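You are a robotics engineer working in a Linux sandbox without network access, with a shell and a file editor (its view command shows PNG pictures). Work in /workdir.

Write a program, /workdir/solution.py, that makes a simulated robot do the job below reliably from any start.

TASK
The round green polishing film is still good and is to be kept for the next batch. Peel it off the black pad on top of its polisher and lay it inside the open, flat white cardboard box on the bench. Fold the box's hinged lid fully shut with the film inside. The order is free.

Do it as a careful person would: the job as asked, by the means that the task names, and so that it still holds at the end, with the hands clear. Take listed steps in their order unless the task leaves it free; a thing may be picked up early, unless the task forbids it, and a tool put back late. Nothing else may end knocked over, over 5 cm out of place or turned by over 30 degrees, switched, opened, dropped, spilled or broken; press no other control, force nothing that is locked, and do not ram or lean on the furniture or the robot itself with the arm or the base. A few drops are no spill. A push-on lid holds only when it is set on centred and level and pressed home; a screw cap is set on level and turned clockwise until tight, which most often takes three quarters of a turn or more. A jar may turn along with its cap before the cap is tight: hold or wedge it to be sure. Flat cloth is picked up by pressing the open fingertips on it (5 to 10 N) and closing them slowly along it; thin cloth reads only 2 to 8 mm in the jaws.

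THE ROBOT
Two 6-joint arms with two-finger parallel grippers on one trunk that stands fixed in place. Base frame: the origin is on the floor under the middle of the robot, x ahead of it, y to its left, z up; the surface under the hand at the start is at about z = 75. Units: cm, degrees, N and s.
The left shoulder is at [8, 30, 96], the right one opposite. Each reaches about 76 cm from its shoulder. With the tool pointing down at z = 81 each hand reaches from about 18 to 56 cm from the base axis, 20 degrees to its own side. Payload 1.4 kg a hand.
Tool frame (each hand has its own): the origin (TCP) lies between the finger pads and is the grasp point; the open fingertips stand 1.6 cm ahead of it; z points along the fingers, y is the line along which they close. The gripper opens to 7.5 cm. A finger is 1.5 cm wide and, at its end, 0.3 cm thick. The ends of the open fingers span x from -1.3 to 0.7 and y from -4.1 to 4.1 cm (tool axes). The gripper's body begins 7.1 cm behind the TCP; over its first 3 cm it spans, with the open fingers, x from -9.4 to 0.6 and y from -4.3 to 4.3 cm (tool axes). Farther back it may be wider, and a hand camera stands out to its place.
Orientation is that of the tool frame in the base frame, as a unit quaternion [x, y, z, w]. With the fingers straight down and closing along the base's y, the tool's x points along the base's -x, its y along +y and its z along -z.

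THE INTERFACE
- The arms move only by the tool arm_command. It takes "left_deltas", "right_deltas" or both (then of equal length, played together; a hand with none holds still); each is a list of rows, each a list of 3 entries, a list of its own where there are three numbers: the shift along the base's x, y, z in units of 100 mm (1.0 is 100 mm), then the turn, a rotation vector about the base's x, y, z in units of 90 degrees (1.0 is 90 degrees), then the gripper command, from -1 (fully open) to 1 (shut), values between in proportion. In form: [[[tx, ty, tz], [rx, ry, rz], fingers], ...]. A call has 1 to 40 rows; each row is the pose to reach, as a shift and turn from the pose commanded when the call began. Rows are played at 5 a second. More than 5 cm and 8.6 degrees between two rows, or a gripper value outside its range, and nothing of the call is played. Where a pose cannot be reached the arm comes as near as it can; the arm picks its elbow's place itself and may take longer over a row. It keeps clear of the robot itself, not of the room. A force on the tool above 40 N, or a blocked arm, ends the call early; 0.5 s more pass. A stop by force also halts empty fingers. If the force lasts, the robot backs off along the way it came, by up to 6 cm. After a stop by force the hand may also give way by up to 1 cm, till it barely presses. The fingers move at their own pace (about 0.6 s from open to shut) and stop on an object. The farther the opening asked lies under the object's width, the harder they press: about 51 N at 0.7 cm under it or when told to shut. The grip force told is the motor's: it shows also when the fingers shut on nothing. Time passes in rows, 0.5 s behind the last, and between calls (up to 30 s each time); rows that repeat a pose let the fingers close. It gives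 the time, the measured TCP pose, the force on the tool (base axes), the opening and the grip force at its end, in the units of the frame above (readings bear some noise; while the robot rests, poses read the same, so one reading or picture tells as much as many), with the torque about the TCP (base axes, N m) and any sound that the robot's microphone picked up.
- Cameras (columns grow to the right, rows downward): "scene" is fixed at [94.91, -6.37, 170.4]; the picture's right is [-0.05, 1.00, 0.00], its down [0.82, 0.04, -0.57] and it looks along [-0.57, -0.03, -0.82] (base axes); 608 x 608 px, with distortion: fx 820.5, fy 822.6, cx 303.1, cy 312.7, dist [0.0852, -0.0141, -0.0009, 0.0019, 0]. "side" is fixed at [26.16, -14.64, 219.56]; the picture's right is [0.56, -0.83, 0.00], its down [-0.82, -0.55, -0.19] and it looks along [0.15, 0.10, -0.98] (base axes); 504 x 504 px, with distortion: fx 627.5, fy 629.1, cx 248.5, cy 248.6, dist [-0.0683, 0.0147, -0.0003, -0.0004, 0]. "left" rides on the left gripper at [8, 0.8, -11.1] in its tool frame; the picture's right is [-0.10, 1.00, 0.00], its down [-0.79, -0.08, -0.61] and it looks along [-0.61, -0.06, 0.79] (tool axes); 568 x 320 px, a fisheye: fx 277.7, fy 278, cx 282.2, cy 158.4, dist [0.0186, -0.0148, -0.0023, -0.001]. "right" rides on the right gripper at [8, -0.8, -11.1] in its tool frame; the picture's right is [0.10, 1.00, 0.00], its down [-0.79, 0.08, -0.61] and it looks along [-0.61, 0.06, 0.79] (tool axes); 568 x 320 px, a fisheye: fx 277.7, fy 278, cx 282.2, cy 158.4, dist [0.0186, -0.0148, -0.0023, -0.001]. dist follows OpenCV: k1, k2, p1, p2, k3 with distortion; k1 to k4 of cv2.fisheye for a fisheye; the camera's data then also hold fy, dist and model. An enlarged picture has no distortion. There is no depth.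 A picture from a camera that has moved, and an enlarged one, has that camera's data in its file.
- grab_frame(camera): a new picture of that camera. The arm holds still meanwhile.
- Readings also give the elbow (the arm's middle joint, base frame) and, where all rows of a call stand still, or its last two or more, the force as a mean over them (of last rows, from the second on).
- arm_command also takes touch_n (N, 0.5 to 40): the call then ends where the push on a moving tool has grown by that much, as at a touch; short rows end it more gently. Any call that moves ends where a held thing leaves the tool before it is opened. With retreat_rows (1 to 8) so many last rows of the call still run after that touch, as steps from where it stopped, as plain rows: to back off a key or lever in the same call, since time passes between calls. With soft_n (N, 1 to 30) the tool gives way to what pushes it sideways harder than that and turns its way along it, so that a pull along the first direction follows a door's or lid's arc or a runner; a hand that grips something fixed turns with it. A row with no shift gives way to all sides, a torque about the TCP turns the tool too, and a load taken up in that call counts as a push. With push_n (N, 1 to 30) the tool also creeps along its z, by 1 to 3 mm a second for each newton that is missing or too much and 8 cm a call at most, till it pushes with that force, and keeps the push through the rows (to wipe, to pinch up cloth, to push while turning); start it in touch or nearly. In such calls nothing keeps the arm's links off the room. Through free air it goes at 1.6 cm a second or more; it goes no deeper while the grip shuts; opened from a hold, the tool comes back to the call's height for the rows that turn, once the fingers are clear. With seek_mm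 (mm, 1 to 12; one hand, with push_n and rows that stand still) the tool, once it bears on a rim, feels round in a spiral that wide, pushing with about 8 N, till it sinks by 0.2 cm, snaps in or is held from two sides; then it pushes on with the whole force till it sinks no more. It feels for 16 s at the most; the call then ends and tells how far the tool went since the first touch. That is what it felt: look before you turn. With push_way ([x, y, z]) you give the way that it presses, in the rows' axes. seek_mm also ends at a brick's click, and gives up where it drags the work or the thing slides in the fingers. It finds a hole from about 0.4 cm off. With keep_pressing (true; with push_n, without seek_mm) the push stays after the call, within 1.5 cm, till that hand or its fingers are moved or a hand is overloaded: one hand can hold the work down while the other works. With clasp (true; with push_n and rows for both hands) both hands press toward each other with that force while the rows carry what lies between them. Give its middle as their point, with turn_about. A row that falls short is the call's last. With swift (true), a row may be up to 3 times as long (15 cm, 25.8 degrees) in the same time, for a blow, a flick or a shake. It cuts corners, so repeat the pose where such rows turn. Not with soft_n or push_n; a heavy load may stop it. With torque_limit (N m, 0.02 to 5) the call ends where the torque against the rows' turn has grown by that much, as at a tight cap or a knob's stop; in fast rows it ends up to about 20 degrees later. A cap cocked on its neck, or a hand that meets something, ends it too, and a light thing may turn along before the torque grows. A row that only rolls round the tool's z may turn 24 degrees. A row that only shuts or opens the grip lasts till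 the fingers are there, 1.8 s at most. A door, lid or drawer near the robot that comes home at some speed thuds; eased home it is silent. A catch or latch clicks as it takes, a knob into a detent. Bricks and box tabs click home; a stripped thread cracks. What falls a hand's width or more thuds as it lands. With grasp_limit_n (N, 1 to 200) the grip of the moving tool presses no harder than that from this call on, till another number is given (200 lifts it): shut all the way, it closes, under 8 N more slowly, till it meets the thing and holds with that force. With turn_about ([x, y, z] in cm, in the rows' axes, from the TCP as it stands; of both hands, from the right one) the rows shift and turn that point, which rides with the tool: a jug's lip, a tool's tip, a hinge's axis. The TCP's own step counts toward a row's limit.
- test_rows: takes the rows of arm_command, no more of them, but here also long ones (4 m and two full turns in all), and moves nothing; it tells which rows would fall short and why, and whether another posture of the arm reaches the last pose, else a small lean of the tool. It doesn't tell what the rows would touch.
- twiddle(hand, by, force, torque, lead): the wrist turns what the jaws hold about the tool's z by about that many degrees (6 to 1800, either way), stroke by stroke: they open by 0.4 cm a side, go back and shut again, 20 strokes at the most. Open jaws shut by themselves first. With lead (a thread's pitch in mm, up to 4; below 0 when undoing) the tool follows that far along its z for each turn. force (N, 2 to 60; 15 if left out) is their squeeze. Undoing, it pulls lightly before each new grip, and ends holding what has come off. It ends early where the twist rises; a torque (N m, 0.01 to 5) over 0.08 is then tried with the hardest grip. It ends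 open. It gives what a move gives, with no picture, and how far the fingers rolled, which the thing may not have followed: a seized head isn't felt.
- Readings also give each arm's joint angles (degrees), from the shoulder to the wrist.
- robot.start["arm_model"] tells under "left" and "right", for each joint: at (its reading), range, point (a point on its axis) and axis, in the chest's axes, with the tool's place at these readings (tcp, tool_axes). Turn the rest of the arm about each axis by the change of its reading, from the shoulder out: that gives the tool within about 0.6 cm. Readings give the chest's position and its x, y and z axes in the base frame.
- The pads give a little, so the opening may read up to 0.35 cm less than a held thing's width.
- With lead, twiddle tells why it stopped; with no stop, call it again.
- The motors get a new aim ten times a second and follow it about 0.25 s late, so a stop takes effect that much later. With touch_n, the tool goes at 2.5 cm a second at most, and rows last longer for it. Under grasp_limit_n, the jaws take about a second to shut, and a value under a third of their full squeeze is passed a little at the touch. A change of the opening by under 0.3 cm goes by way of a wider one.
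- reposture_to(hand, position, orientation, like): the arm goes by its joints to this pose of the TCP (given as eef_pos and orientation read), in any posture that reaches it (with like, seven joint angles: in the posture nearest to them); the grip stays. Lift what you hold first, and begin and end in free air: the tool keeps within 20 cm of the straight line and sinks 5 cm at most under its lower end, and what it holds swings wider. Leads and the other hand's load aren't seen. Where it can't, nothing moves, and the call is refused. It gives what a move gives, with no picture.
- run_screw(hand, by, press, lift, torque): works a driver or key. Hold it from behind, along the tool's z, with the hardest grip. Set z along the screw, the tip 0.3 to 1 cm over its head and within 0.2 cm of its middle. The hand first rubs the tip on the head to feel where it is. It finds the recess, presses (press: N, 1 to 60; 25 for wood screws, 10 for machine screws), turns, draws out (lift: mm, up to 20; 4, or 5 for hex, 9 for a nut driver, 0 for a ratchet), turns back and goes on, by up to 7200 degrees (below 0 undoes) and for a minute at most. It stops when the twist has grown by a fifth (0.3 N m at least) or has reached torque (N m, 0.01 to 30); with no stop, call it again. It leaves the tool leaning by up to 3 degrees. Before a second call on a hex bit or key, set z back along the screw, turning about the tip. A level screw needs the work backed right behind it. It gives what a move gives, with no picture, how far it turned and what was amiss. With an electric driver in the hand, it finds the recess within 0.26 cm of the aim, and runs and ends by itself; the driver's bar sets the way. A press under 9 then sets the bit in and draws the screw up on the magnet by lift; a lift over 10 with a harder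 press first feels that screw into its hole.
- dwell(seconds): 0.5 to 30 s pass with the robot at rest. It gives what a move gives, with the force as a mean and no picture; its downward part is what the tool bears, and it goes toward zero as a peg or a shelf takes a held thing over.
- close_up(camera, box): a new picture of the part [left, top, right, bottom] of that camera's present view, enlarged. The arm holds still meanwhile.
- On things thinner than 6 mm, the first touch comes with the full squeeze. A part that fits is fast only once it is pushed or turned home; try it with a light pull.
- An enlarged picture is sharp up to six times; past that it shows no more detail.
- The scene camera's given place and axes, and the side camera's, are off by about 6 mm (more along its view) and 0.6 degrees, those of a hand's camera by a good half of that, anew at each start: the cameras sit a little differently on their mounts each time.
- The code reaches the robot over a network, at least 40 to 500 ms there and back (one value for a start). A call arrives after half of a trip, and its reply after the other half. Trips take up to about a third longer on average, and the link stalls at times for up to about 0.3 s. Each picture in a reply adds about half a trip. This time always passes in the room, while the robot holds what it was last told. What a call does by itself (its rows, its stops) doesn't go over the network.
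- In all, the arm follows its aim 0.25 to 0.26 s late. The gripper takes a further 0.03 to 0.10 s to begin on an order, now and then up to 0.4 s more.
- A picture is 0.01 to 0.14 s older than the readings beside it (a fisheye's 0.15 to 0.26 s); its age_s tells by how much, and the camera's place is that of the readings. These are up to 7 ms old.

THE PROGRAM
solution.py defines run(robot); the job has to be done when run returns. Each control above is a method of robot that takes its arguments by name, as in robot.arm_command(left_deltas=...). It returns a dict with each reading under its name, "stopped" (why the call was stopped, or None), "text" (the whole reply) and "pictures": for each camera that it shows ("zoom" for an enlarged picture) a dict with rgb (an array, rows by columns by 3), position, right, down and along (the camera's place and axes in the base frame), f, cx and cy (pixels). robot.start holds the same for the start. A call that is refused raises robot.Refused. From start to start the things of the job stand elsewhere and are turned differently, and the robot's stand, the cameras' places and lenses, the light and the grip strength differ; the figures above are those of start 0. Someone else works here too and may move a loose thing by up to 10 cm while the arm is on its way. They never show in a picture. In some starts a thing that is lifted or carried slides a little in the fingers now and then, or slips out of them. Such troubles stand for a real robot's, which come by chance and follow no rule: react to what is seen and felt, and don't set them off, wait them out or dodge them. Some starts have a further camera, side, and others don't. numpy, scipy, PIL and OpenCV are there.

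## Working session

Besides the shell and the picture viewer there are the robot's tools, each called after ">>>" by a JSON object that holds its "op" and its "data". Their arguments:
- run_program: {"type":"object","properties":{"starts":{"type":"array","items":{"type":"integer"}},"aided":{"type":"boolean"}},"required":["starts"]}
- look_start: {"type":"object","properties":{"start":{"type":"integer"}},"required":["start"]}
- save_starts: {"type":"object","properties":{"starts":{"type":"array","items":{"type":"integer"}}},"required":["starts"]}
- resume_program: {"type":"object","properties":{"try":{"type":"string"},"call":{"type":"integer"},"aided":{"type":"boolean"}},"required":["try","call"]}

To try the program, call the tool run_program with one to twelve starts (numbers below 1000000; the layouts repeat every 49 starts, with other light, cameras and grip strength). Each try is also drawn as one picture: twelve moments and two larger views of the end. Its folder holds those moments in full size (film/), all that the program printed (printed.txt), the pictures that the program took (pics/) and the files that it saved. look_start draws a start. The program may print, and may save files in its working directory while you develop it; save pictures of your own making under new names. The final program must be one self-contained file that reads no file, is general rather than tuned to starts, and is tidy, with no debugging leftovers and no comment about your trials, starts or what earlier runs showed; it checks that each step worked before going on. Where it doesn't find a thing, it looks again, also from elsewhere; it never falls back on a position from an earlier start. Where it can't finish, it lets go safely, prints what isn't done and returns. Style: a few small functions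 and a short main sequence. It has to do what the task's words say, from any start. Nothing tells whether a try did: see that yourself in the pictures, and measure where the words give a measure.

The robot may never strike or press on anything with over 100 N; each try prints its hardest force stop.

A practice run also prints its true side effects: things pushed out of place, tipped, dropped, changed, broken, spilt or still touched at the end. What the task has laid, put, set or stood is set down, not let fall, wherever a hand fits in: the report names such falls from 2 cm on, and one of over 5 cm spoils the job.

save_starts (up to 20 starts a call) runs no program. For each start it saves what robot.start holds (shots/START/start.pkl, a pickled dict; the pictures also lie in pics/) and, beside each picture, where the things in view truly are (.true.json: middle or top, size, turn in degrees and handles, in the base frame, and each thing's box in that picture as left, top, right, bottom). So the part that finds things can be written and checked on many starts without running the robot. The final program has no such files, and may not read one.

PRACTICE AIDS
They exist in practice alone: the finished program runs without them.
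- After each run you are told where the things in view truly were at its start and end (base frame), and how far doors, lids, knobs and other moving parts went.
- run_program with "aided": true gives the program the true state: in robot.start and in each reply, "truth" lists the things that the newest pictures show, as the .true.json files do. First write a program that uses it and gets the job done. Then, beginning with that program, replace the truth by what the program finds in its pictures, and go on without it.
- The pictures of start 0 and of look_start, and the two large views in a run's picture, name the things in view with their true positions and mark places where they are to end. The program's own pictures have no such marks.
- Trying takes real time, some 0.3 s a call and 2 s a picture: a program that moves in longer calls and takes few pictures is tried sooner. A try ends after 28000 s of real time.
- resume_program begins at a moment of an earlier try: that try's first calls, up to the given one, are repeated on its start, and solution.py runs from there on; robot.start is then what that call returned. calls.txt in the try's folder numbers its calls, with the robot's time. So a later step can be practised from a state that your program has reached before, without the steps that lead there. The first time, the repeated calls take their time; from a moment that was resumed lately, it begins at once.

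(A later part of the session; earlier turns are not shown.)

```bash
cd /workdir; ls; ls dev dev/p; cat dev/p/a_head.py dev/p/b_see.py
```

```text
dev
pics
runs
shots
solution.py
start0
dev:
core.py
e1.py
e2.py
e3.py
e4.py
e5.py
e6.py
e7.py
kin.py
layouts.pkl
lib.py
m.png
m1.png
m2.png
mont.py
montage.py
p
plan.py
summary.py
t1.py
t10.py
t11.py
t12.py
t2.py
t3.py
t4.py
t5.py
t6.py
t7.py
t8.py
t9.py
vis.py

dev/p:
a_head.py
b_see.py
c_plan.py
d_arm.py
t_box.py
t_box2.py
t_cal.py
t_lid.py
t_place.py
t_plan.py
t_prof.py
t_scene.py
t_scene2.py
x_data.py
z_dbg.py
"""Take the green film off its polisher, lay it in its box and fold the lid shut.

The film lies flush on its pad, so a fingertip first slides its edge out over
the rim. The jaws pinch that edge, lift the film off and roll it down into the
box. A fingertip then swings the lid shut. Units are cm and degrees.
"""
from itertools import product

import cv2
import numpy as np
from scipy import ndimage
from scipy.optimize import least_squares
from scipy.spatial.transform import Rotation as Rot

UP = np.array([0.0, 0.0, 1.0])
BENCH_Z = 75.0
FILM_R, PAD_R = 6.35, 6.75
PLATE = np.array([-0.7, -0.3, -3.4])     # middle of the polisher's top plate from its pad
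PLATE_HALF, POST_OFF = 11.9, 9.4
RIM_HALF, RIM_HIGH, FLOOR = 6.9, 1.4, 0.4
HINGE = np.array([7.0, 0.0, 1.5])        # box frame: on the bench, x toward the hinge
LID_LONG, LID_OPEN = 14.2, 125.0
TIP = np.array([0.0, 0.0, 1.6])          # fingertips in the tool frame
WRIST = np.array([4.42, 0.0, 16.6])      # TCP from the wrist's centre, tool axes
UPPER_ARM, FOREARM, WRIST_LINK = 26.4, 25.22, 7.41


class GiveUp(Exception):
    """A step could not be done."""


def turn(axes, angles):
    return Rot.from_euler(axes, angles, degrees=True)


def way(azimuth):
    return np.array([np.cos(np.radians(azimuth)), np.sin(np.radians(azimuth)), 0.0])


def bearing(vector):
    return np.degrees(np.arctan2(vector[1], vector[0]))


def tool(heading, tilt, roll):
    """Fingers down, then tilted toward a heading and rolled about their own axis."""
    return turn('ZYZ', [heading, 180 - tilt, roll])


class Frame:
    """A place and an orientation."""

    def __init__(self, p, R):
        self.p, self.R = np.array(p, float), R

    def out(self, points):
        return self.p + self.R.apply(points)

    def into(self, points):
        return self.R.inv().apply(points - self.p)

    def carry(self, other):
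        return Frame(self.out(other.p), self.R * other.R)

    def inverse(self):
        return Frame(self.into(np.zeros(3)), self.R.inv())

    def shifted(self, shift):
        return Frame(self.p + shift, self.R)

    @property
    def yaw(self):
        return bearing(self.R.apply([1, 0, 0]))


def level(p, yaw=0.0):
    return Frame(p, turn('z', yaw))


# ---------------------------------------------------------------- seeing

class View:
    """A picture that can be sampled at points of the room; what is not seen reads NaN."""

    def __init__(self, picture, hand_error=None):
        self.picture, self.eye = picture, np.array(picture['position'], float)
        self.axes = np.array([picture['right'], picture['down'], picture['along']])
        self.focal = np.array([picture['f'], picture.get('fy', picture['f'])])
        self.centre = np.array([picture['cx'], picture['cy']])
        rgb = picture['rgb'].astype(np.float32)
        if hand_error:
            self.eye, self.axes = hand_error.out(self.eye), hand_error.R.apply(self.axes)
            rows, columns = np.indices(rgb.shape[:2])
            shut_fingers = (rows - self.centre[1] + 0.13 * self.focal[1]
                            > 1.34 * np.abs(columns - self.centre[0]))
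            rgb[shut_fingers] = np.nan
        self.grey = rgb.mean(axis=2)
        self.green = rgb[..., 1] - (rgb[..., 0] + rgb[..., 2]) / 2

    def pixels(self, points):
        pic = self.picture
        seen = (points - self.eye) @ self.axes.T
        off = np.hypot(seen[..., 0], seen[..., 1]) + 1e-9
        angle, k = np.minimum(np.arctan2(off, seen[..., 2]), 1.3), pic.get('dist', [0, 0])
        if pic.get('model') == 'fisheye':
            radius = angle * np.polyval([k[3], k[2], k[1], k[0], 1], angle**2)
        else:
            radius = np.tan(angle) * np.polyval([k[1], k[0], 1], np.minimum(np.tan(angle)**2, 1))
        return seen[..., :2] * (radius / off)[..., None] * self.focal + self.centre

    def sample(self, image, points):
        u, v = np.moveaxis(self.pixels(points), -1, 0)
        return ndimage.map_coordinates(image, [v, u], order=1, cval=np.nan)


def grid(frame, half, step):
    """Points of a square in the frame's plane, indexed [x, y]."""
    ticks = np.arange(-half, half + step / 2, step)
    flat = np.array(np.meshgrid(ticks, ticks, [0.0], indexing='ij')).reshape(3, -1).T
    return frame.out(flat).reshape(len(ticks), len(ticks), 3)


def find_disc(view, middle, span, heights):
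    """Where a level green disc of the film's size stands out most, and by how much."""
    radii = np.linalg.norm(grid(level([0, 0, 0]), 8, 0.5), axis=2)
    disc, ring = (radii < FILM_R) * 1.0, ((radii > FILM_R) & (radii < 8)) * 1.0
    found = []
    for z in heights:
        points = grid(level([middle[0], middle[1], z]), span, 0.5)
        green = view.sample(view.green, points)
        inside, around = (
            cv2.filter2D(np.nan_to_num(green), -1, area)
            / np.maximum(cv2.filter2D(np.isfinite(green) * 1.0, -1, area), 0.6 * area.sum())
            for area in (disc, ring))
        score = inside - np.maximum(around, 0)
        best = np.unravel_index(score.argmax(), score.shape)
        found.append((score[best], level(points[best])))
    return max(found, key=lambda item: item[0])


def find_squares(view, middle, span, half, yaws, slack):
    """Level squares near `middle` whose sides lie on straight edges, the clearest first."""
    step, found = 0.2, []
    side, rim = int(round(half / step)), int(round(half / step)) + 5
    for yaw in yaws:
        points = grid(level(middle, yaw), span + rim * step, step)
        top, score = np.log(view.sample(view.grey, points) + 30), 0
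        for axis in (0, 1):
            slope = np.tanh(np.nan_to_num(np.gradient(top, axis=axis)) / 0.03)
            lines = np.abs(ndimage.uniform_filter1d(slope, int(1.8 * side), axis=1 - axis))
            lines = np.sqrt(ndimage.maximum_filter1d(lines, int(2 * slack / step) + 1, axis=axis))
            lines = ndimage.uniform_filter1d(lines, 5, axis=axis)
            score = score + np.roll(lines, side, axis) + np.roll(lines, -side, axis)
        score, points = score[rim:-rim, rim:-rim], points[rim:-rim, rim:-rim]
        best = np.unravel_index(score.argmax(), score.shape)
        found.append((score[best], level(points[best], yaw)))
    return [frame for _, frame in sorted(found, key=lambda item: -item[0])]


def edge_table(image, pixels, along, ridge):
    """How clearly the image steps down, or shows a thin bright line, across each outline point."""
    across = along[:, ::-1] * [-1, 1] / np.linalg.norm(along, axis=1)[:, None]
    patch = (pixels[:, None, None] + np.arange(-40, 40.1, 0.25)[:, None, None] * across[:, None, None]
             + np.linspace(-1, 1, 5)[:, None] * along[:, None, None])
    profile = ndimage.map_coordinates(image, [patch[..., 1], patch[..., 0]], order=1, cval=np.nan)
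    profile = ndimage.gaussian_filter1d(profile.mean(axis=2), 2, axis=1)
    if ridge:
        drops = [np.maximum(profile - np.roll(profile, shift, axis=1), 0) for shift in (-12, 12)]
        strength = np.nan_to_num(np.sqrt(drops[0] * drops[1]))
    else:
        strength = np.nan_to_num(np.maximum(np.roll(profile, 4, 1) - np.roll(profile, -4, 1), 0))
    strength[:, :12] = strength[:, -12:] = 0
    return across, strength / (strength + 15)


def fit_outline(view, image, frame, points, tangents, doubt, ridge):
    """Shift and turn a frame, by about `doubt` cm, until its outline lies on the image's edges.

    Also gives how clearly each point of the outline was seen, from 0 to 1.
    """
    random, x = np.random.default_rng(0), np.zeros(6)
    spread, index = np.array([1, 1, 1, 2.5, 2.5, 2.5]) * doubt, np.arange(len(points))

    def placed(x):
        return Frame(frame.p + x[:3], Rot.from_rotvec(x[3:], degrees=True) * frame.R)

    for widest in (1.0, 0.2):
        pixels = view.pixels(placed(x).out(points))
        along = view.pixels(placed(x).out(points + tangents)) - pixels
        across, table = edge_table(image, pixels, along, ridge)
        slopes = np.array([((view.pixels(placed(x + 0.01 * unit).out(points)) - pixels) * across).sum(1)
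                           for unit in np.eye(6)]) * 100 * table.any(axis=1)
        crowd = np.zeros((1, 6))
        for blur in np.geomspace(widest * 20, 0.2, 12):
            stiffness = slopes @ slopes.T / (len(points) * blur**2) + np.diag(1 / spread**2)
            trials = random.multivariate_normal(np.zeros(6), np.linalg.inv(stiffness) / 3, 4000)
            crowd = np.vstack([crowd, crowd[random.integers(len(crowd), size=4000)] + trials])
            cells = np.clip(np.rint(4 * crowd @ slopes).astype(int) + 160, 0, 320)
            clear = ndimage.maximum_filter1d(table, 1 + 2 * int(blur), axis=1)[index, cells]
            order = np.argsort(0.004 * (((x + crowd) / spread)**2).sum(1) - clear.mean(1))
            crowd = crowd[order[:100]]
        x = x + crowd[0]
    return placed(x), clear[order[0]]


def fit_film(view, frame, doubt):
    normals = np.array([way(azimuth) for azimuth in range(0, 360, 6)])
    return fit_outline(view, view.green + 0.2 * view.grey, frame, FILM_R * normals,
                       np.cross(UP, normals) * 0.3, doubt, False)


def fit_box(view, frame, doubt):
    normals = np.repeat([way(azimuth) for azimuth in range(0, 360, 90)], 12, axis=0)
    tangents = np.cross(UP, normals)
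    points = RIM_HALF * normals + RIM_HIGH * UP + np.tile(np.linspace(-6, 6, 12), 4)[:, None] * tangents
    return fit_outline(view, view.grey, frame, points, tangents * 0.5, doubt, True)


def lid_likeness(view, box, angle):
    """Share of the lid's lower half that looks like plain card, if it stands at this angle."""
    lid = lid_frame(box, angle)
    points = grid(Frame(lid.out([5, 0, 0]), lid.R), 4, 0.5)
    soft = cv2.GaussianBlur(view.grey, (0, 0), 1.2)
    rough = np.sqrt(cv2.blur((soft - cv2.blur(soft, (9, 9)))**2, (5, 5)))
    return view.sample(view.grey, points), view.sample(rough, points)
```

```bash
cd /workdir; cat dev/p/c_plan.py dev/p/d_arm.py dev/p/z_dbg.py dev/p/x_data.py; cat dev/lib.py dev/mont.py
```

```text
# ---------------------------------------------------------------- planning

def joints(side, pose):
    """Swing, shoulder, elbow, wrist, sway and roll (radians) that put the tool at a pose."""
    wrist = pose.out(-WRIST) - [6, 30 * side, 96]
    swing = np.arctan2(wrist[1], wrist[0])
    pitch, sway, roll = (Rot.from_euler('z', -swing) * pose.R).as_euler('YXZ')
    pitch %= 2 * np.pi
    out = np.hypot(*wrist[:2]) - 2 - WRIST_LINK * np.sin(pitch)
    high = wrist[2] - WRIST_LINK * np.cos(pitch)
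    elbow = np.arccos(np.clip((out**2 + high**2 - UPPER_ARM**2 - FOREARM**2)
                              / (2 * UPPER_ARM * FOREARM), -1, 1))
    shoulder = np.arctan2(high, out) + np.angle(UPPER_ARM + FOREARM * np.exp(1j * elbow))
    return np.array([swing, shoulder, elbow, pitch + shoulder - elbow, sway, roll])


def tool_pose(side, q):
    pitch = q[3] - q[1] + q[2]
    wrist = (2 + UPPER_ARM * np.exp(1j * q[1]) + FOREARM * np.exp(1j * (q[1] - q[2]))
             + WRIST_LINK * 1j * np.exp(-1j * pitch))
    R = Rot.from_euler('z', q[0]) * Rot.from_euler('YXZ', [pitch, q[4], q[5]])
    return Frame([6, 30 * side, 96 + wrist.imag] + wrist.real * way(np.degrees(q[0]))
                 + R.apply(WRIST), R)


def spare_reach(q):
    """Distance to the nearest joint limit, in cm (4 degrees count as 1 cm)."""
    elbow, wrist, sway, roll = np.degrees(q[2:])
    angle = min(160 - elbow, 88 - abs(wrist - 103.8), 88 - abs(sway), 118 - abs(roll))
    return min(angle / 4, 1.5 * (UPPER_ARM + FOREARM) * (1 - np.cos(max(q[2], 0) / 2)))


def hand_points(opening):
    """Points on the hand's outline in the tool frame, without the fingertips."""
    parts = [((-9.4, 0.6), (-4.3, 4.3), (-9.5, -7.1)), ((-7.3, -1.5), (-2.9, 2.9), (-22, -10)),
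             ((7.2, 10.2), (-2.1, 2.1), (-13.4, -10.4)), ((-1.5, 7.2), (-1, 1), (-12.7, -11.5))]
    for z, back, thick in ((-2, 3.3, 1.6), (-4, 4.6, 2.3), (-5.5, 8.3, 2.6)):
        parts.append(((-back, 0.6), (-opening / 2 - thick, opening / 2 + thick), (z, z)))
    return np.array([point for part in parts for point in product(
        *(np.linspace(a, b, int(np.ceil((b - a) / 2.5)) + 1) for a, b in part))])


def polisher_blocks(pad):
    """Blocks (frame, middle, half sizes) round the polisher, its posts and what stands beside it."""
    blocks = [((0, 0, -12), (12, 12, 12)), ((0, 0, -16), (14.8, 12, 8.5)),
              ((0, 0, -18.5), (17.6, 12, 5)), ((0, 0, -15.5), (17.5, 40, 8)),
              ((0, 0, -24), (80, 80, 1))]
    for x, y in product((-1, 1), repeat=2):
        corner = np.array([x, y, 0])
        blocks += [(corner * POST_OFF + 4.4 * UP, (1.4, 1.4, 4.4)),
                   (corner * (POST_OFF - 1.2) + 4.2 * UP, (1, 1, 0.5)),
                   (corner * (POST_OFF + 2) + 6.2 * UP, (2.6, 2.6, 1.2))]
    return [(pad, PLATE + middle, half) for middle, half in blocks]


def lid_frame(box, angle):
    """Origin on the hinge, x along the lid, z out of its inner face."""
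    return Frame(box.out(HINGE), box.R * turn('y', 180 + angle))


def lid_block(box):
    return lid_frame(box, LID_OPEN), (7.6, 0, 0), (7.6, 7, 0.1)


def clearance(points, blocks):
    least = np.inf
    for frame, middle, half in blocks:
        over = np.abs(frame.into(points) - middle) - half
        gaps = np.linalg.norm(np.maximum(over, 0), axis=1) + np.minimum(over.max(axis=1), 0)
        least = min(least, gaps.min())
    return least


def choose(arm, options, blocks, opening=0.0):
    """Of (penalty, poses) options, the poses that best keep off joint limits and blocks."""
    hand, best = hand_points(opening), (-np.inf, 0, None)
    for penalty, poses in sorted(options, key=lambda option: option[0]):
        room = min(3.5, *(spare_reach(joints(arm.side, pose) - arm.offsets) for pose in poses))
        if room - penalty > best[0]:
            room = min(room, clearance(np.vstack([pose.out(hand) for pose in poses]), blocks))
            if room - penalty > best[0]:
                best = room - penalty, room, poses
    if best[1] <= 0:
        raise GiveUp('there is no room for the hand')
    return best[2]


# ---------------------------------------------------------------- moving

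class Arm:
    """One arm: `aim` is the pose last commanded, `pose` the one last read."""

    def __init__(self, robot, side):
        self.robot, self.side, self.name = robot, side, 'left' if side > 0 else 'right'
        self.read(robot.start)
        self.aim, self.opening = self.pose, 7.5

    def read(self, reply):
        self.pose = Frame(reply[self.name + '_eef_pos'],
                          Rot.from_quat(reply[self.name + '_orientation']))
        self.width = reply[self.name + '_width']

    def radial(self, point):
        return bearing(point - [6, 30 * self.side, 0])

    def play(self, poses, **options):
        for first in range(0, len(poses), 40):
            part = poses[first:first + 40]
            rows = [[((pose.p - self.aim.p) / 10).tolist(),
                     ((pose.R * self.aim.R.inv()).as_rotvec(degrees=True) / 90).tolist(),
                     1 - self.opening / 3.75] for pose in part]
            reply = self.robot.arm_command(**{self.name + '_deltas': rows}, **options)
            self.read(reply)
            self.aim = part[-1]
            if reply['stopped'] or 'out of reach' in reply['text']:
                self.aim = self.pose
                return False
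        return True

    def move(self, *goals, step=1.0):
        """Straight lines through the goals, `step` cm a row."""
        poses, start = [], self.aim
        for goal in goals:
            shift, spin = goal.p - start.p, (goal.R * start.R.inv()).as_rotvec()
            count = int(max(np.linalg.norm(shift) / step, np.linalg.norm(spin) / 0.1)) + 1
            poses += [Frame(start.p + t * shift, Rot.from_rotvec(t * spin) * start.R)
                      for t in np.linspace(0, 1, count + 1)[1:]]
            start = goal
        return self.play(poses)

    def swing(self, goal):
        """A long move that keeps every joint between its two end values."""
        start, end = to_arm(self.side, self.aim), to_arm(self.side, goal)
        count = int(np.linalg.norm((end - start) / [2.5, 2.5, 0.05, 0.08, 0.08, 0.11])) + 1
        return self.play([from_arm(self.side, start + t * (end - start))
                          for t in np.linspace(0, 1, count + 1)[1:]])

    def settle(self, goal):
        """Lead the aim on until the soft joints have brought the hand to the goal."""
        for _ in range(3):
            miss = goal.p - self.pose.p
            if np.linalg.norm(miss) < 0.15:
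                return
            self.move(Frame(self.aim.p + miss, goal.R * self.pose.R.inv() * self.aim.R))

    def grip(self, opening, **options):
        self.opening = opening
        self.play([self.aim] * 5, **options)

    def picture(self):
        return self.robot.grab_frame(camera=self.name)['pictures'][self.name]

    def rest_pose(self, azimuth):
        return Frame([6, 30 * self.side, 101] + 25 * way(azimuth), tool(azimuth, 20, 0))


# ---- development hooks
np.set_printoptions(precision=2,suppress=True,linewidth=200)
def log(*a):
    with open('log.txt','a') as f: print(*a,file=f)
TRUTH={}
def _hook(robot):
    import functools
    for t in robot.start.get('truth',[]): TRUTH.setdefault(t['name'],t)
    for n in ('arm_command','grab_frame','close_up','dwell'):
        def wrap(fn,n):
            def f(**k):
                o=fn(**k)
                for t in o.get('truth',[]) or []:
                    if t['name'] in ('polishing film','lapping film box','film box lid'): TRUTH[t['name']]=t
                return o
            return f
        setattr(robot,n,wrap(getattr(robot,n),n))
_read=Arm.read
def _r(s,o):
    _read(s,o); s.o=o
Arm.read=_r
_play=Arm.play
def _p(s,poses,**k):
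    import inspect
    ok=_play(s,poses,**k); o=s.o
    fr=[f for f in inspect.stack()[1:] if f.function not in ('move','swing','grip','_p','play')][0]
    log('%s:%d'%(fr.function,fr.lineno),s.name[0],'t',o['t'],'cmd',poses[-1].p,'p',s.pose.p,'dR',(s.pose.R*poses[-1].R.inv()).as_rotvec(degrees=True).round(1),'w',s.width,'F',np.array(o[s.name+'_wrist_force']),'STOP '+str(o['stopped']) if o['stopped'] else '',[l for l in o['text'].split('\n') if not l.startswith(('left_','right_','t:','chest','right joints','left joints','stopped','truth'))] or '')
    return ok
Arm.play=_p
def project(p,X):
    c=(np.atleast_2d(X)-p['position'])@np.array([p['right'],p['down'],p['along']]).T
    r=np.hypot(c[:,0],c[:,1]); th=np.arctan2(r,c[:,2])
    return c[:,:2]*(th/r)[:,None]*p['f']+[p['cx'],p['cy']]
def run(robot):
    _hook(robot)
    f=TRUTH['polishing film']; c=np.array(f['centre']); yaw=np.round(bearing(np.array(f['corners'][0])-c)/5)*5
    side=1 if c[1]>0 else -1
    R=turn('z',yaw); plate=Frame(c+R.apply([-.7,-.3,-3.4]),R)
    b=np.array(TRUTH['lapping film box']['centre']); box=Frame([b[0],b[1],75],turn('z',bearing(np.array(TRUTH['film box lid']['pivot'])-b)))
    a,o=Arm(robot,side),Arm(robot,-side)
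    def shot(X,r,zoom=True):
        p=a.picture()
        if zoom:
            u,v=project(p,X)[0]; Q=r*p['f']/np.linalg.norm(X-p['position'])
            robot.close_up(camera=a.name,box=[int(max(0,u-Q)),int(max(0,v-Q)),int(min(568,u+Q)),int(min(320,v+Q))])
    for m in (o,a):
        m.opening=0; m.swing(m.rest_pose(m.radial(m.pose.p)))
    o.swing(o.rest_pose(o.side*35))
    g=c-29*way(yaw); hd=a.radial(g); base=np.array([6,30*side,0]); d=min(np.linalg.norm((g-base)[:2])+2,45)
    hd+=side*np.degrees(9/d)
    a.swing(Frame(base+d*way(hd)+104*UP,tool(hd,38,90*side))); shot(b,19)
    # film look
    az=a.radial(c)
    P=Frame(c-17*way(az)+12*UP,tool(az,62,90*side)); a.swing(Frame(base+36*way(az)+112*UP,P.R)); a.swing(P); shot(c,13)
    a.swing(Frame(base+36*way(az)+112*UP,P.R))
    a.swing(Frame(base+d*way(hd)+104*UP,tool(hd,38,90*side)))
    blocks=polisher_blocks(plate)+[(lid_frame(box,125),(7.6,0,0),(7.6,7,.1)),(plate,(0,0,-16),(17.6,40,8.5))]
    opts=[]
    for q,tilt in product(range(0,360,15),(0,10,20,30,40,50)):
        R=tool(box.yaw+q,tilt,90*side); v=way(box.yaw+q); z=R.apply(UP)
        opts.append((abs(tilt-40)/25,[Frame(box.p+4.5*v+2*UP-12*z,R),Frame(box.p-3.9*v+3*UP,R)],q,tilt))
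    best=choose(side,opts,blocks,1.5); log(best[2:])
    a.swing(best[1][0].shifted(7*UP)); a.move(best[1][0]); shot(b,14)
    a.move(best[1][1].shifted(1.5*UP)); shot(b,14,False)
import pickle,json,glob,os
import numpy as np, cv2
def load(s):
    d=pickle.load(open(f'/workdir/shots/{s}/start.pkl','rb'))
    T=[]
    for f in sorted(glob.glob(f'/workdir/shots/{s}/pics/*.true.json')):
        for t in json.load(open(f))['things']:
            if not any(u['name']==t['name'] and u['centre']==t['centre'] for u in T): T.append(t)
    return d,T
def get(T,n): return next(t for t in T if t['name']==n)
def loadpic(f):
    p=json.load(open(f[:-4]+'.json'))
    for k in ('position','right','down','along','dist'):
        if k in p: p[k]=np.array(p[k],float)
    p['rgb']=cv2.imread(f)[:,:,::-1].copy()
    return p
def axes(p): return np.array([p['right'],p['down'],p['along']])
def project(p,X):
    c=(np.atleast_2d(X)-p['position'])@axes(p).T
    K=np.array([[p['f'],0,p['cx']],[0,p.get('fy',p['f']),p['cy']],[0,0,1.]])
    if p.get('model')=='fisheye':
        r=np.hypot(c[:,0],c[:,1]); th=np.arctan2(r,c[:,2]); k=p['dist']
        td=th*(1+k[0]*th**2+k[1]*th**4+k[2]*th**6+k[3]*th**8)
        return c[:,:2]*(td/np.maximum(r,1e-9))[:,None]*[K[0,0],K[1,1]]+K[:2,2]
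    return cv2.projectPoints(c,np.zeros(3),np.zeros(3),K,np.array(p.get('dist',np.zeros(5)),float))[0][:,0]
def rays(p,uv):
    uv=np.atleast_2d(uv).astype(float)
    K=np.array([[p['f'],0,p['cx']],[0,p.get('fy',p['f']),p['cy']],[0,0,1.]])
    if p.get('model')=='fisheye': n=cv2.fisheye.undistortPoints(uv[:,None],K,np.array(p['dist'],float))[:,0]
    else: n=cv2.undistortPoints(uv[:,None],K,np.array(p.get('dist',np.zeros(5)),float))[:,0]
    d=np.c_[n,np.ones(len(n))]@axes(p)
    return d/np.linalg.norm(d,axis=1)[:,None]
def tri(obs):
    A=np.zeros((3,3));b=np.zeros(3)
    for p,uv in obs:
        d=rays(p,uv)[0];M=np.eye(3)-np.outer(d,d);A+=M;b+=M@p['position']
    return np.linalg.solve(A,b)
import sys,cv2,numpy as np
out=sys.argv[1]; ncol=int(sys.argv[2]); W=int(sys.argv[3]); fs=sys.argv[4:]
ims=[]
for f in fs:
    im=cv2.imread(f); h,w=im.shape[:2]; im=cv2.resize(im,(W,int(W*h/w)),interpolation=cv2.INTER_AREA if W<w else cv2.INTER_CUBIC)
    cv2.putText(im,f.split('/')[-1][:-4],(5,18),0,0.55,(0,0,255),2); ims.append(im)
while len(ims)%ncol: ims.append(ims[0]*0)
rows=[]
for i in range(0,len(ims),ncol):
    r=ims[i:i+ncol]; H=max(a.shape[0] for a in r)
    rows.append(np.hstack([np.pad(a,((0,H-a.shape[0]),(0,0),(0,0))) for a in r]))
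cv2.imwrite(out,np.vstack(rows))
```

```bash
cd /workdir; ls runs; ls runs/013_start0/pics; cat dev/p/t_lid.py; cat dev/p/t_cal.py; cat dev/e7.py
```

```text
004_start2
005_start2
006_start2
007_start2
008_start2
009_start2
010_start2
011_start2
012_start2
013_start0
013_start13
013_start16
013_start19
013_start23
013_start29
013_start34
013_start7
000_left.json
000_left.png
000_right.json
000_right.png
000_scene.json
000_scene.png
000_side.json
000_side.png
007_right.json
007_right.png
008_zoom.json
008_zoom.png
012_right.json
012_right.png
013_zoom.json
013_zoom.png
019_right.json
019_right.png
021_zoom.json
021_zoom.png
023_right.json
023_right.png
import sys,time,glob,pickle; sys.path.insert(0,'..')
for f in ('a_head','b_see','c_plan'): exec(open(f+'.py').read())
from lib import loadpic
np.set_printoptions(precision=2,suppress=True,linewidth=200)
L=pickle.load(open('../layouts.pkl','rb')); I=level([0,0,0])
P=Frame([50,-10,90],tool(20,50,-90)); q=joints(-1,P); Q=tool_pose(-1,q); print(Q.p,(Q.R*P.R.inv()).magnitude())
for s in (0,13,16,19,23,29,34,7):
    l=L[s]; box=level([*l['box'][:2],75],l['hinge'])
    f=sorted(x for x in glob.glob(f'/workdir/runs/013_start{s}/pics/*.png') if '000_' not in x and 'zoom' in x)
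    v=View(loadpic(f[0]),I)
    sq=find_squares(v,box.p+1.4*UP,5,6.9,box.yaw+np.arange(-6,7,3),0.6)
    g,sup=fit_box(v,Frame(sq[0].p-1.4*UP,sq[0].R),2)
    def rough(im,k): 
        soft=cv2.GaussianBlur(im,(0,0),1.2); return np.sqrt(cv2.GaussianBlur((soft-cv2.GaussianBlur(soft,(0,0),k))**2,(0,0),2))
    R=rough(v.grey,3); o=[]
    for k in range(4):
        b=Frame(g.p,g.R*turn('z',90*k)); lid=lid_frame(b,123); pts=grid(Frame(lid.out([6,0,0]),lid.R),4.5,.5)
        G,r=v.sample(v.grey,pts),v.sample(R,pts); m=np.isfinite(r)
        o.append('vis%.1f g%s r%s'%(m.mean(),np.percentile(G[m],[20,80]).round() if m.any() else '',np.percentile(r[m],[20,50,80]).round(2) if m.any() else ''))
    pts=grid(g.shifted(.3*UP),4,.5); print(s,'floor',np.nanmedian(v.sample(v.grey,pts)).round(),np.nanmedian(v.sample(R,pts)).round(2),' | '.join(o))
from t_box import *
def tcp(pic,side):
    cam=np.array([[-0.10*side,1,0],[-.79,-.08*side,-.61],[-.61,-.06*side,.79]])
    R=Rot.align_vectors(np.array([pic['right'],pic['down'],pic['along']]),cam)[0]
    return Frame(pic['position']-R.apply([8,.8*side,-11.1]),R)
def twists(side,P):
    q=to_arm(side,P); u=way(np.degrees(q[2])); n=np.cross(UP,u); b=np.array([6,30*side,96.]); sh=b+2*u
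    D=np.hypot(q[0],q[1]); bend=np.arccos(np.clip((D*D-26.4**2-25.22**2)/(2*26.4*25.22),-1,1)); rise=np.arctan2(q[1],q[0])+np.arctan2(25.22*np.sin(bend),26.4+25.22*np.cos(bend))
    el=sh+26.4*(np.cos(rise)*u+np.sin(rise)*UP); j4=sh+q[0]*u+q[1]*UP; w=P.out(-WRIST); z=P.R.apply(UP)
    a5=np.cos(q[3])*u-np.sin(q[3])*UP
    return [(UP,b),(n,sh),(n,el),(n,j4),(a5,w),(z,w)]
for s in (0,13,16,19,23,29,34,7):
    l=L[s]; side,plate,box=setup(l)
    f=sorted(x for x in glob.glob(f'/workdir/runs/013_start{s}/pics/*.png') if '000_' not in x and 'zoom' in x)
    A=[];B=[];lev=[]
    for k in (0,1,2):
        v=View(loadpic(f[k]),True); P=tcp(v.picture,side)
        if k==1:
            sc,f0=find_disc(v,l["film"],15,np.arange(95,109.)); g,sup=fit_film(v,f0,2); X=Frame(l['film'],g.R); w=[1,1,1,.3,.3,0]
            rv=np.cross(UP,g.R.apply(UP))
        else:
            sq=find_squares(v,box.p+1.4*UP,5,6.9,box.yaw+np.arange(-6,7,3),0.6)
            g,sup=fit_box(v,Frame(sq[0].p-1.4*UP,sq[0].R),2); X=box; w=[1,1,1,.3,.3,.3] if k else [.5,.5,.5,.05,.05,.3]
            rv=(g.R*box.R.inv()).as_rotvec()
        J=np.array([np.r_[-np.cross(a,X.p-p)*np.pi/180,-a] for a,p in twists(side,P)]).T
        A.append(J*np.array(w)[:,None]); B.append(np.r_[g.p-X.p,np.degrees(rv)]*w)
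        Rc=Rot.align_vectors([UP],[g.R.apply(UP)])[0]
        lev.append([piv+Rc.apply(g.p-piv)-X.p for piv in (P.p,twists(side,P)[3][1])])
    A=np.vstack(A);B=np.concatenate(B); d=np.linalg.lstsq(np.r_[A,np.eye(6)*.05],np.r_[B,np.zeros(6)],rcond=None)[0]
    print(s,'offsets',d.round(1),'res',(A@d-B).round(1))
    print('    level@tcp',lev[1][0].round(1),lev[2][0].round(1),'@J4',lev[1][1].round(1),lev[2][1].round(1))
SC={k:(np.array(v) if isinstance(v,list) else v) for k,v in SCENEJSON.items()}; SC['rgb']=np.zeros((608,608,3))
def run(robot):
    B=np.array([41.7,-11.3,75.2]); robot.start.setdefault('pictures',{})['scene']=SC
    a=Arm(robot,'right'); a.cp,a.cR,a.g=np.array([41.36,-7.41,88.2]),tool(-85,15,-90),gw(1.5)
    H=np.array([34.7,-11.9,76.5]); u=U(5); R=tool(5,20,-90)
    def shot(pic=True):
        o=zoom(robot,'scene',B+[-3,0,5],16); b=truth(o,'lapping film box'); l=truth(o,'film box lid'); log('   ',b and (b['centre'],b['yaw'],b['tilt']),l and l['now'])
    def at(ang,rho,off=0.5):
        t=np.radians(ang); e=np.cos(t)*u+[0,0,np.sin(t)]; n=-np.sin(t)*u+[0,0,np.cos(t)]
        return H+rho*e+off*n-R.apply([0,0,1.6])
    jgo(a,np.array([38,-11,98.]),Rot.from_euler('y',-20,degrees=True)*a.cR,g=1,tag='up')
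    jgo(a,at(135,12)+[0,0,11]-3*u,R,tag='over')
    a.go(at(135,12)-3*u,tag='behind'); a.go(at(135,12),step=.6); shot()
    for a0,a1 in ((135,110),(110,80),(80,45),(45,15),(15,5)):
        a.play([(at(t,12),R,1) for t in np.arange(a0,a1-.1,-2.5)],tag='arc%d'%a1); shot()
    a.go(at(0,12,-.6),step=.15,tag='press'); shot()
    a.go(at(0,12,6),step=.5,tag='up'); shot()
    robot.dwell(seconds=5); shot()
```

```bash
cd /workdir; cat dev/e5.py dev/e6.py; cat dev/p/t_plan.py dev/p/t_place.py; cat dev/p/t_box2.py; cat shots/0/pics/*scene*.true.json | head -c 5000
```

```text
SC={k:(np.array(v) if isinstance(v,list) else v) for k,v in SCENEJSON.items()}; SC['rgb']=np.zeros((608,608,3))
def run(robot):
    B=np.array([41.7,-11.3,75.2]); robot.start.setdefault('pictures',{})['scene']=SC
    a=Arm(robot,'right'); hd=-85; v=U(hd); R=tool(hd,15,-90); a.cp,a.cR,a.g=B+1.5*v+[0,0,15],R,1
    def shot(X,r=13):
        p=robot.grab_frame(camera='right')['pictures']['right']; o=zoom(robot,'scene',X,r); log('   film',tf(o),truth(o,'lapping film box')['centre']); return p,o
    X=B+[0,0,4]
    a.go(B+2*v+[0,0,11.6],step=.6,tag='down'); shot(X)
    for al,h in ((0,9.8),(-1.8,7.3),(-3,5),(-3.9,3)):
        a.go(B+al*v+[0,0,h],step=.5,tag='roll'); shot(X)
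    a.go(g=gw(1.5),n=5,hold=2,tag='open'); shot(X)
    a.go(a.cp+[0,0,3],step=.4,tag='up'); shot(X)
    a.go(a.cp+[0,0,7],step=1,tag='up'); shot(X)
SC={k:(np.array(v) if isinstance(v,list) else v) for k,v in SCENEJSON.items()}; SC['rgb']=np.zeros((608,608,3))
def run(robot):
    B=np.array([41.7,-11.3,75.2]); robot.start.setdefault('pictures',{})['scene']=SC
    o=zoom(robot,'scene',B,8); log(truth(o,'polishing film'))
    robot.dwell(seconds=10)
    o=zoom(robot,'scene',B,8); log(truth(o,'polishing film'))
    robot.close_up(camera='right',box=[180,0,400,140])
import sys,time; sys.path.insert(0,'..')
for f in ('a_head','c_plan'): exec(open(f+'.py').read())
import pickle
L=pickle.load(open('../layouts.pkl','rb'))
import plan
def setup(l):
    side=1 if l['film'][1]>0 else -1
    R=turn('z',l['yaw']); plate=Frame(l['film']+R.apply([-.7,-.3,-3.4]),R)
    box=Frame([*l['box'][:2],75],turn('z',l['hinge']))
    return side,plate,box
if __name__=='__main__':
  seen=set()
  for i,l in enumerate(L):
    k=(tuple(l['film'].round(0)),l['yaw'])
    if k in seen: continue
    seen.add(k)
    side,plate,box=setup(l); c=l['film']; t0=time.time(); opts=[]
    rad=bearing(c-[6,30*side,0])
    for face,d,h,tilt,roll,r in product((-90,0,90),(-15,0,15),(-30,-15,0,15,30),(60,66,72),(0,-45,45,-90,90),(1.8,3,4.2)):
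        az=plate.yaw+face+d
        if abs(az+h-rad)>65: continue
        R=tool(az+h,tilt,roll); p=c-r*way(az)-R.apply(TIP)
        opts.append((abs(d)/50+abs(h)/60+(r-1.8)/3+abs(tilt-66)/30+abs(roll)/200,[Frame(p,R),Frame(p-(6.5-r)*way(az),R)],face,d,h,tilt,roll,r))
    b=choose(side,opts,polisher_blocks(plate))
    print(i,k,side,b[2:],[plan.clear(l,side,q.p,q.R,0,skip=('tip',)) for q in b[1]],round(plan.margin(plan.ik(side,b[1][0].p,b[1][0].R))),round(spare_reach(side,b[1][0]),1),round(time.time()-t0,1))
from t_plan import *
for i,l in enumerate(L):
    side,plate,box=setup(l); t0=time.time(); opts=[]
    blocks=polisher_blocks(plate)+[(lid_frame(box,125),(7.6,0,0),(7.6,7,.1)),(plate,(0,0,-16),(17.6,40,8.5))]
    for q,tilt,lean,roll in product(range(0,360,15),(0,10,20,30,40,50),(0,),(90*side,)):
        R=tool(box.yaw+q,tilt,roll,lean); v=way(box.yaw+q); z=R.apply(UP)
        poses=[Frame(box.p+4.5*v+2*UP-12*z,R),Frame(box.p-3.9*v+3*UP,R)]
        opts.append((abs(lean)/12+abs(tilt-40)/25+(roll!=90*side)*1.5,poses,q,tilt,lean,roll*side))
    b=choose(side,opts,blocks,1.5)
    print(i,round((l['hinge']-l['yaw']+180)%360-180),side,b[2:-1],round(b[-1],1),[plan.clear(l,side,q.p,q.R,0,skip=('tip',))[:2] for q in b[1]],[round(spare_reach(side,q),1) for q in b[1]],round(time.time()-t0,1))
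from t_box import *
ims=[];OBS={}
for s in (0,13,16,19,23,29,34,7):
    l=L[s]; side,plate,box=setup(l)
    f=sorted(x for x in glob.glob(f'/workdir/runs/013_start{s}/pics/*.png') if '000_' not in x and 'zoom' in x)
    for k in (0,2):
        v=View(loadpic(f[k]),True); v.im=v.picture['rgb'][...,::-1].copy(); t0=time.time()
        sq=find_squares(v,plate.out([-28,0,0])*[1,1,0]+76.4*UP,20,6.9,np.arange(0,90,3),0.6)
        b=Frame(sq[0].p-1.4*UP,sq[0].R); g,sup=fit_box(v,b,2)
        yawe=lambda b:round((b.yaw-box.yaw+45)%90-45,1)
        print(s,k,round(v.focal[0]),'coarse',b.p-box.p,yawe(b),'fine',g.p-box.p,yawe(g),'tilt',np.degrees(np.cross(UP,g.R.apply(UP))[:2]).round(1),sup.reshape(4,-1).mean(1),round(time.time()-t0,1))
        draw(v,g,(0,0,255)); ims.append(cv2.resize(v.im,(568,568)))
    v=View(loadpic(f[1]),True); sc,f0=find_disc(v,l["film"],15,np.arange(95,109.)); g,sup=fit_film(v,f0,2)
    print('   film',g.p-l['film'],np.degrees(np.cross(UP,g.R.apply(UP))[:2]).round(1),round(sup.mean(),2))
cv2.imwrite('../m.png',np.vstack([np.hstack(ims[i:i+4]) for i in range(0,len(ims),4)]))
{"time_s": 0.0, "things": [{"name": "polishing film", "centre": [71.8, -6.9, 101.9], "corners": [[78.2, -6.9, 101.9], [71.8, -0.6, 101.9], [65.5, -6.9, 101.9], [71.8, -13.3, 101.9]], "top_z": 101.9, "box": [241, 481, 394, 628]}, {"name": "lapping film box", "centre": [44.7, -15.1, 75.7], "size": [14.0, 14.0, 1.4], "yaw": -11.0, "tilt": 0, "foot_top_z": [75.0, 76.4], "box": [196, 354, 328, 451]}, {"name": "film box lid", "centre": [46.7, -4.2, 82.3], "handles": [[47.5, 0.0, 88.3]], "moves": "turns", "axis": [-0.98, 0.18, 0.0], "pivot": [46.0, -8.2, 76.5], "now": 125.0, "shut_open": [0.0, 125.0], "box": [310, 336, 395, 443]}, {"name": "start key", "centre": [55.4, 36.2, 87.0], "handles":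 [[55.3, 36.2, 87.0]], "moves": "slides", "axis": [0.91, 0.0, -0.43], "now": -0.0, "shut_open": [0.0, 0.1]}, {"name": "waste water tub", "centre": [51.0, -38.5, 80.0], "size": [16.0, 13.0, 10.0], "yaw": -90.0, "tilt": 0, "foot_top_z": [75.0, 85.0], "box": [-12, 364, 142, 498]}, {"name": "mains switch", "centre": [53.4, 33.4, 78.5], "handles": [[53.0, 33.3, 78.5]], "moves": "turns", "axis": [0.0, 0.0, 1.0], "pivot": [53.4, 33.4, 78.5], "now": 12.0, "shut_open": [-12.0, 12.0]}, {"name": "clear key", "centre": [55.4, 38.4, 87.0], "handles": [[55.3, 38.4, 87.0]], "moves": "slides", "axis": [0.91, 0.0, -0.43], "now": -0.0, "shut_open": [0.0, 0.1]}, {"name": "short-tailed cable coil", "centre": [37.4, 42.3, 76.1], "size": [31.2, 31.2, 2.2], "yaw": -90.0, "tilt": 0, "foot_top_z": [75.0, 77.2], "box": [585, 305, 619, 433]}, {"name": "down key", "centre": [55.4, 42.9, 87.0], "handles": [[55.3, 42.9, 87.0]], "moves": "slides", "axis": [0.91, 0.0, -0.43], "now": -0.0, "shut_open": [0.0, 0.1]}, {"name": "up key", "centre": [55.4, 45.1, 87.0], "handles": [[55.3, 45.1, 87.0]], "moves": "slides", "axis": [0.91, 0.0, -0.43], "now": -0.0, "shut_open": [0.0, 0.1]}, {"name": "mains switch", "centre": [53.9, -15.2, 78.5], "handles": [[53.5, -15.3, 78.5]], "moves": "turns", "axis": [0.0, 0.0, 1.0], "pivot": [53.9, -15.2, 78.5], "now": 12.0, "shut_open": [-12.0, 12.0]}, {"name": "mode key", "centre": [55.4, 47.4, 87.0], "handles": [[55.3, 47.4, 87.0]], "moves": "slides", "axis": [0.91, 0.0, -0.43], "now": -0.0, "shut_open": [0.0, 0.1]}, {"name": "start key", "centre": [55.9, -12.5, 87.0], "handles": [[55.8, -12.5, 87.0]], "moves": "slides", "axis": [0.91, -0.01, -0.43], "now": -0.0, "shut_open": [0.0, 0.1]}, {"name": "bottle cap", "centre": [56.3, 11.7, 90.2], "size": [3.3, 3.3, 1.4], "yaw":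 -70.0, "tilt": 0, "foot_top_z": [89.5, 90.9], "box": [484, 436, 519, 471]}, {"name": "masking tape roll", "centre": [59.4, 22.3, 76.0], "size": [8.7, 8.7, 2.0], "yaw": -60.0, "tilt": 0, "foot_top_z": [75.0, 77.0], "box": [535, 496, 619, 577]}, {"name": "front right clamp lever", "centre": [59.7, 32.4, 104.3], "handles": [[56.9, 33.2, 105.1]], "moves": "turns", "axis": [0.0, 0.0, -1.0], "pivot": [61.1, 32.2, 103.0], "now": 112.0, "shut_open": [0.0, 115.0]}]}
```

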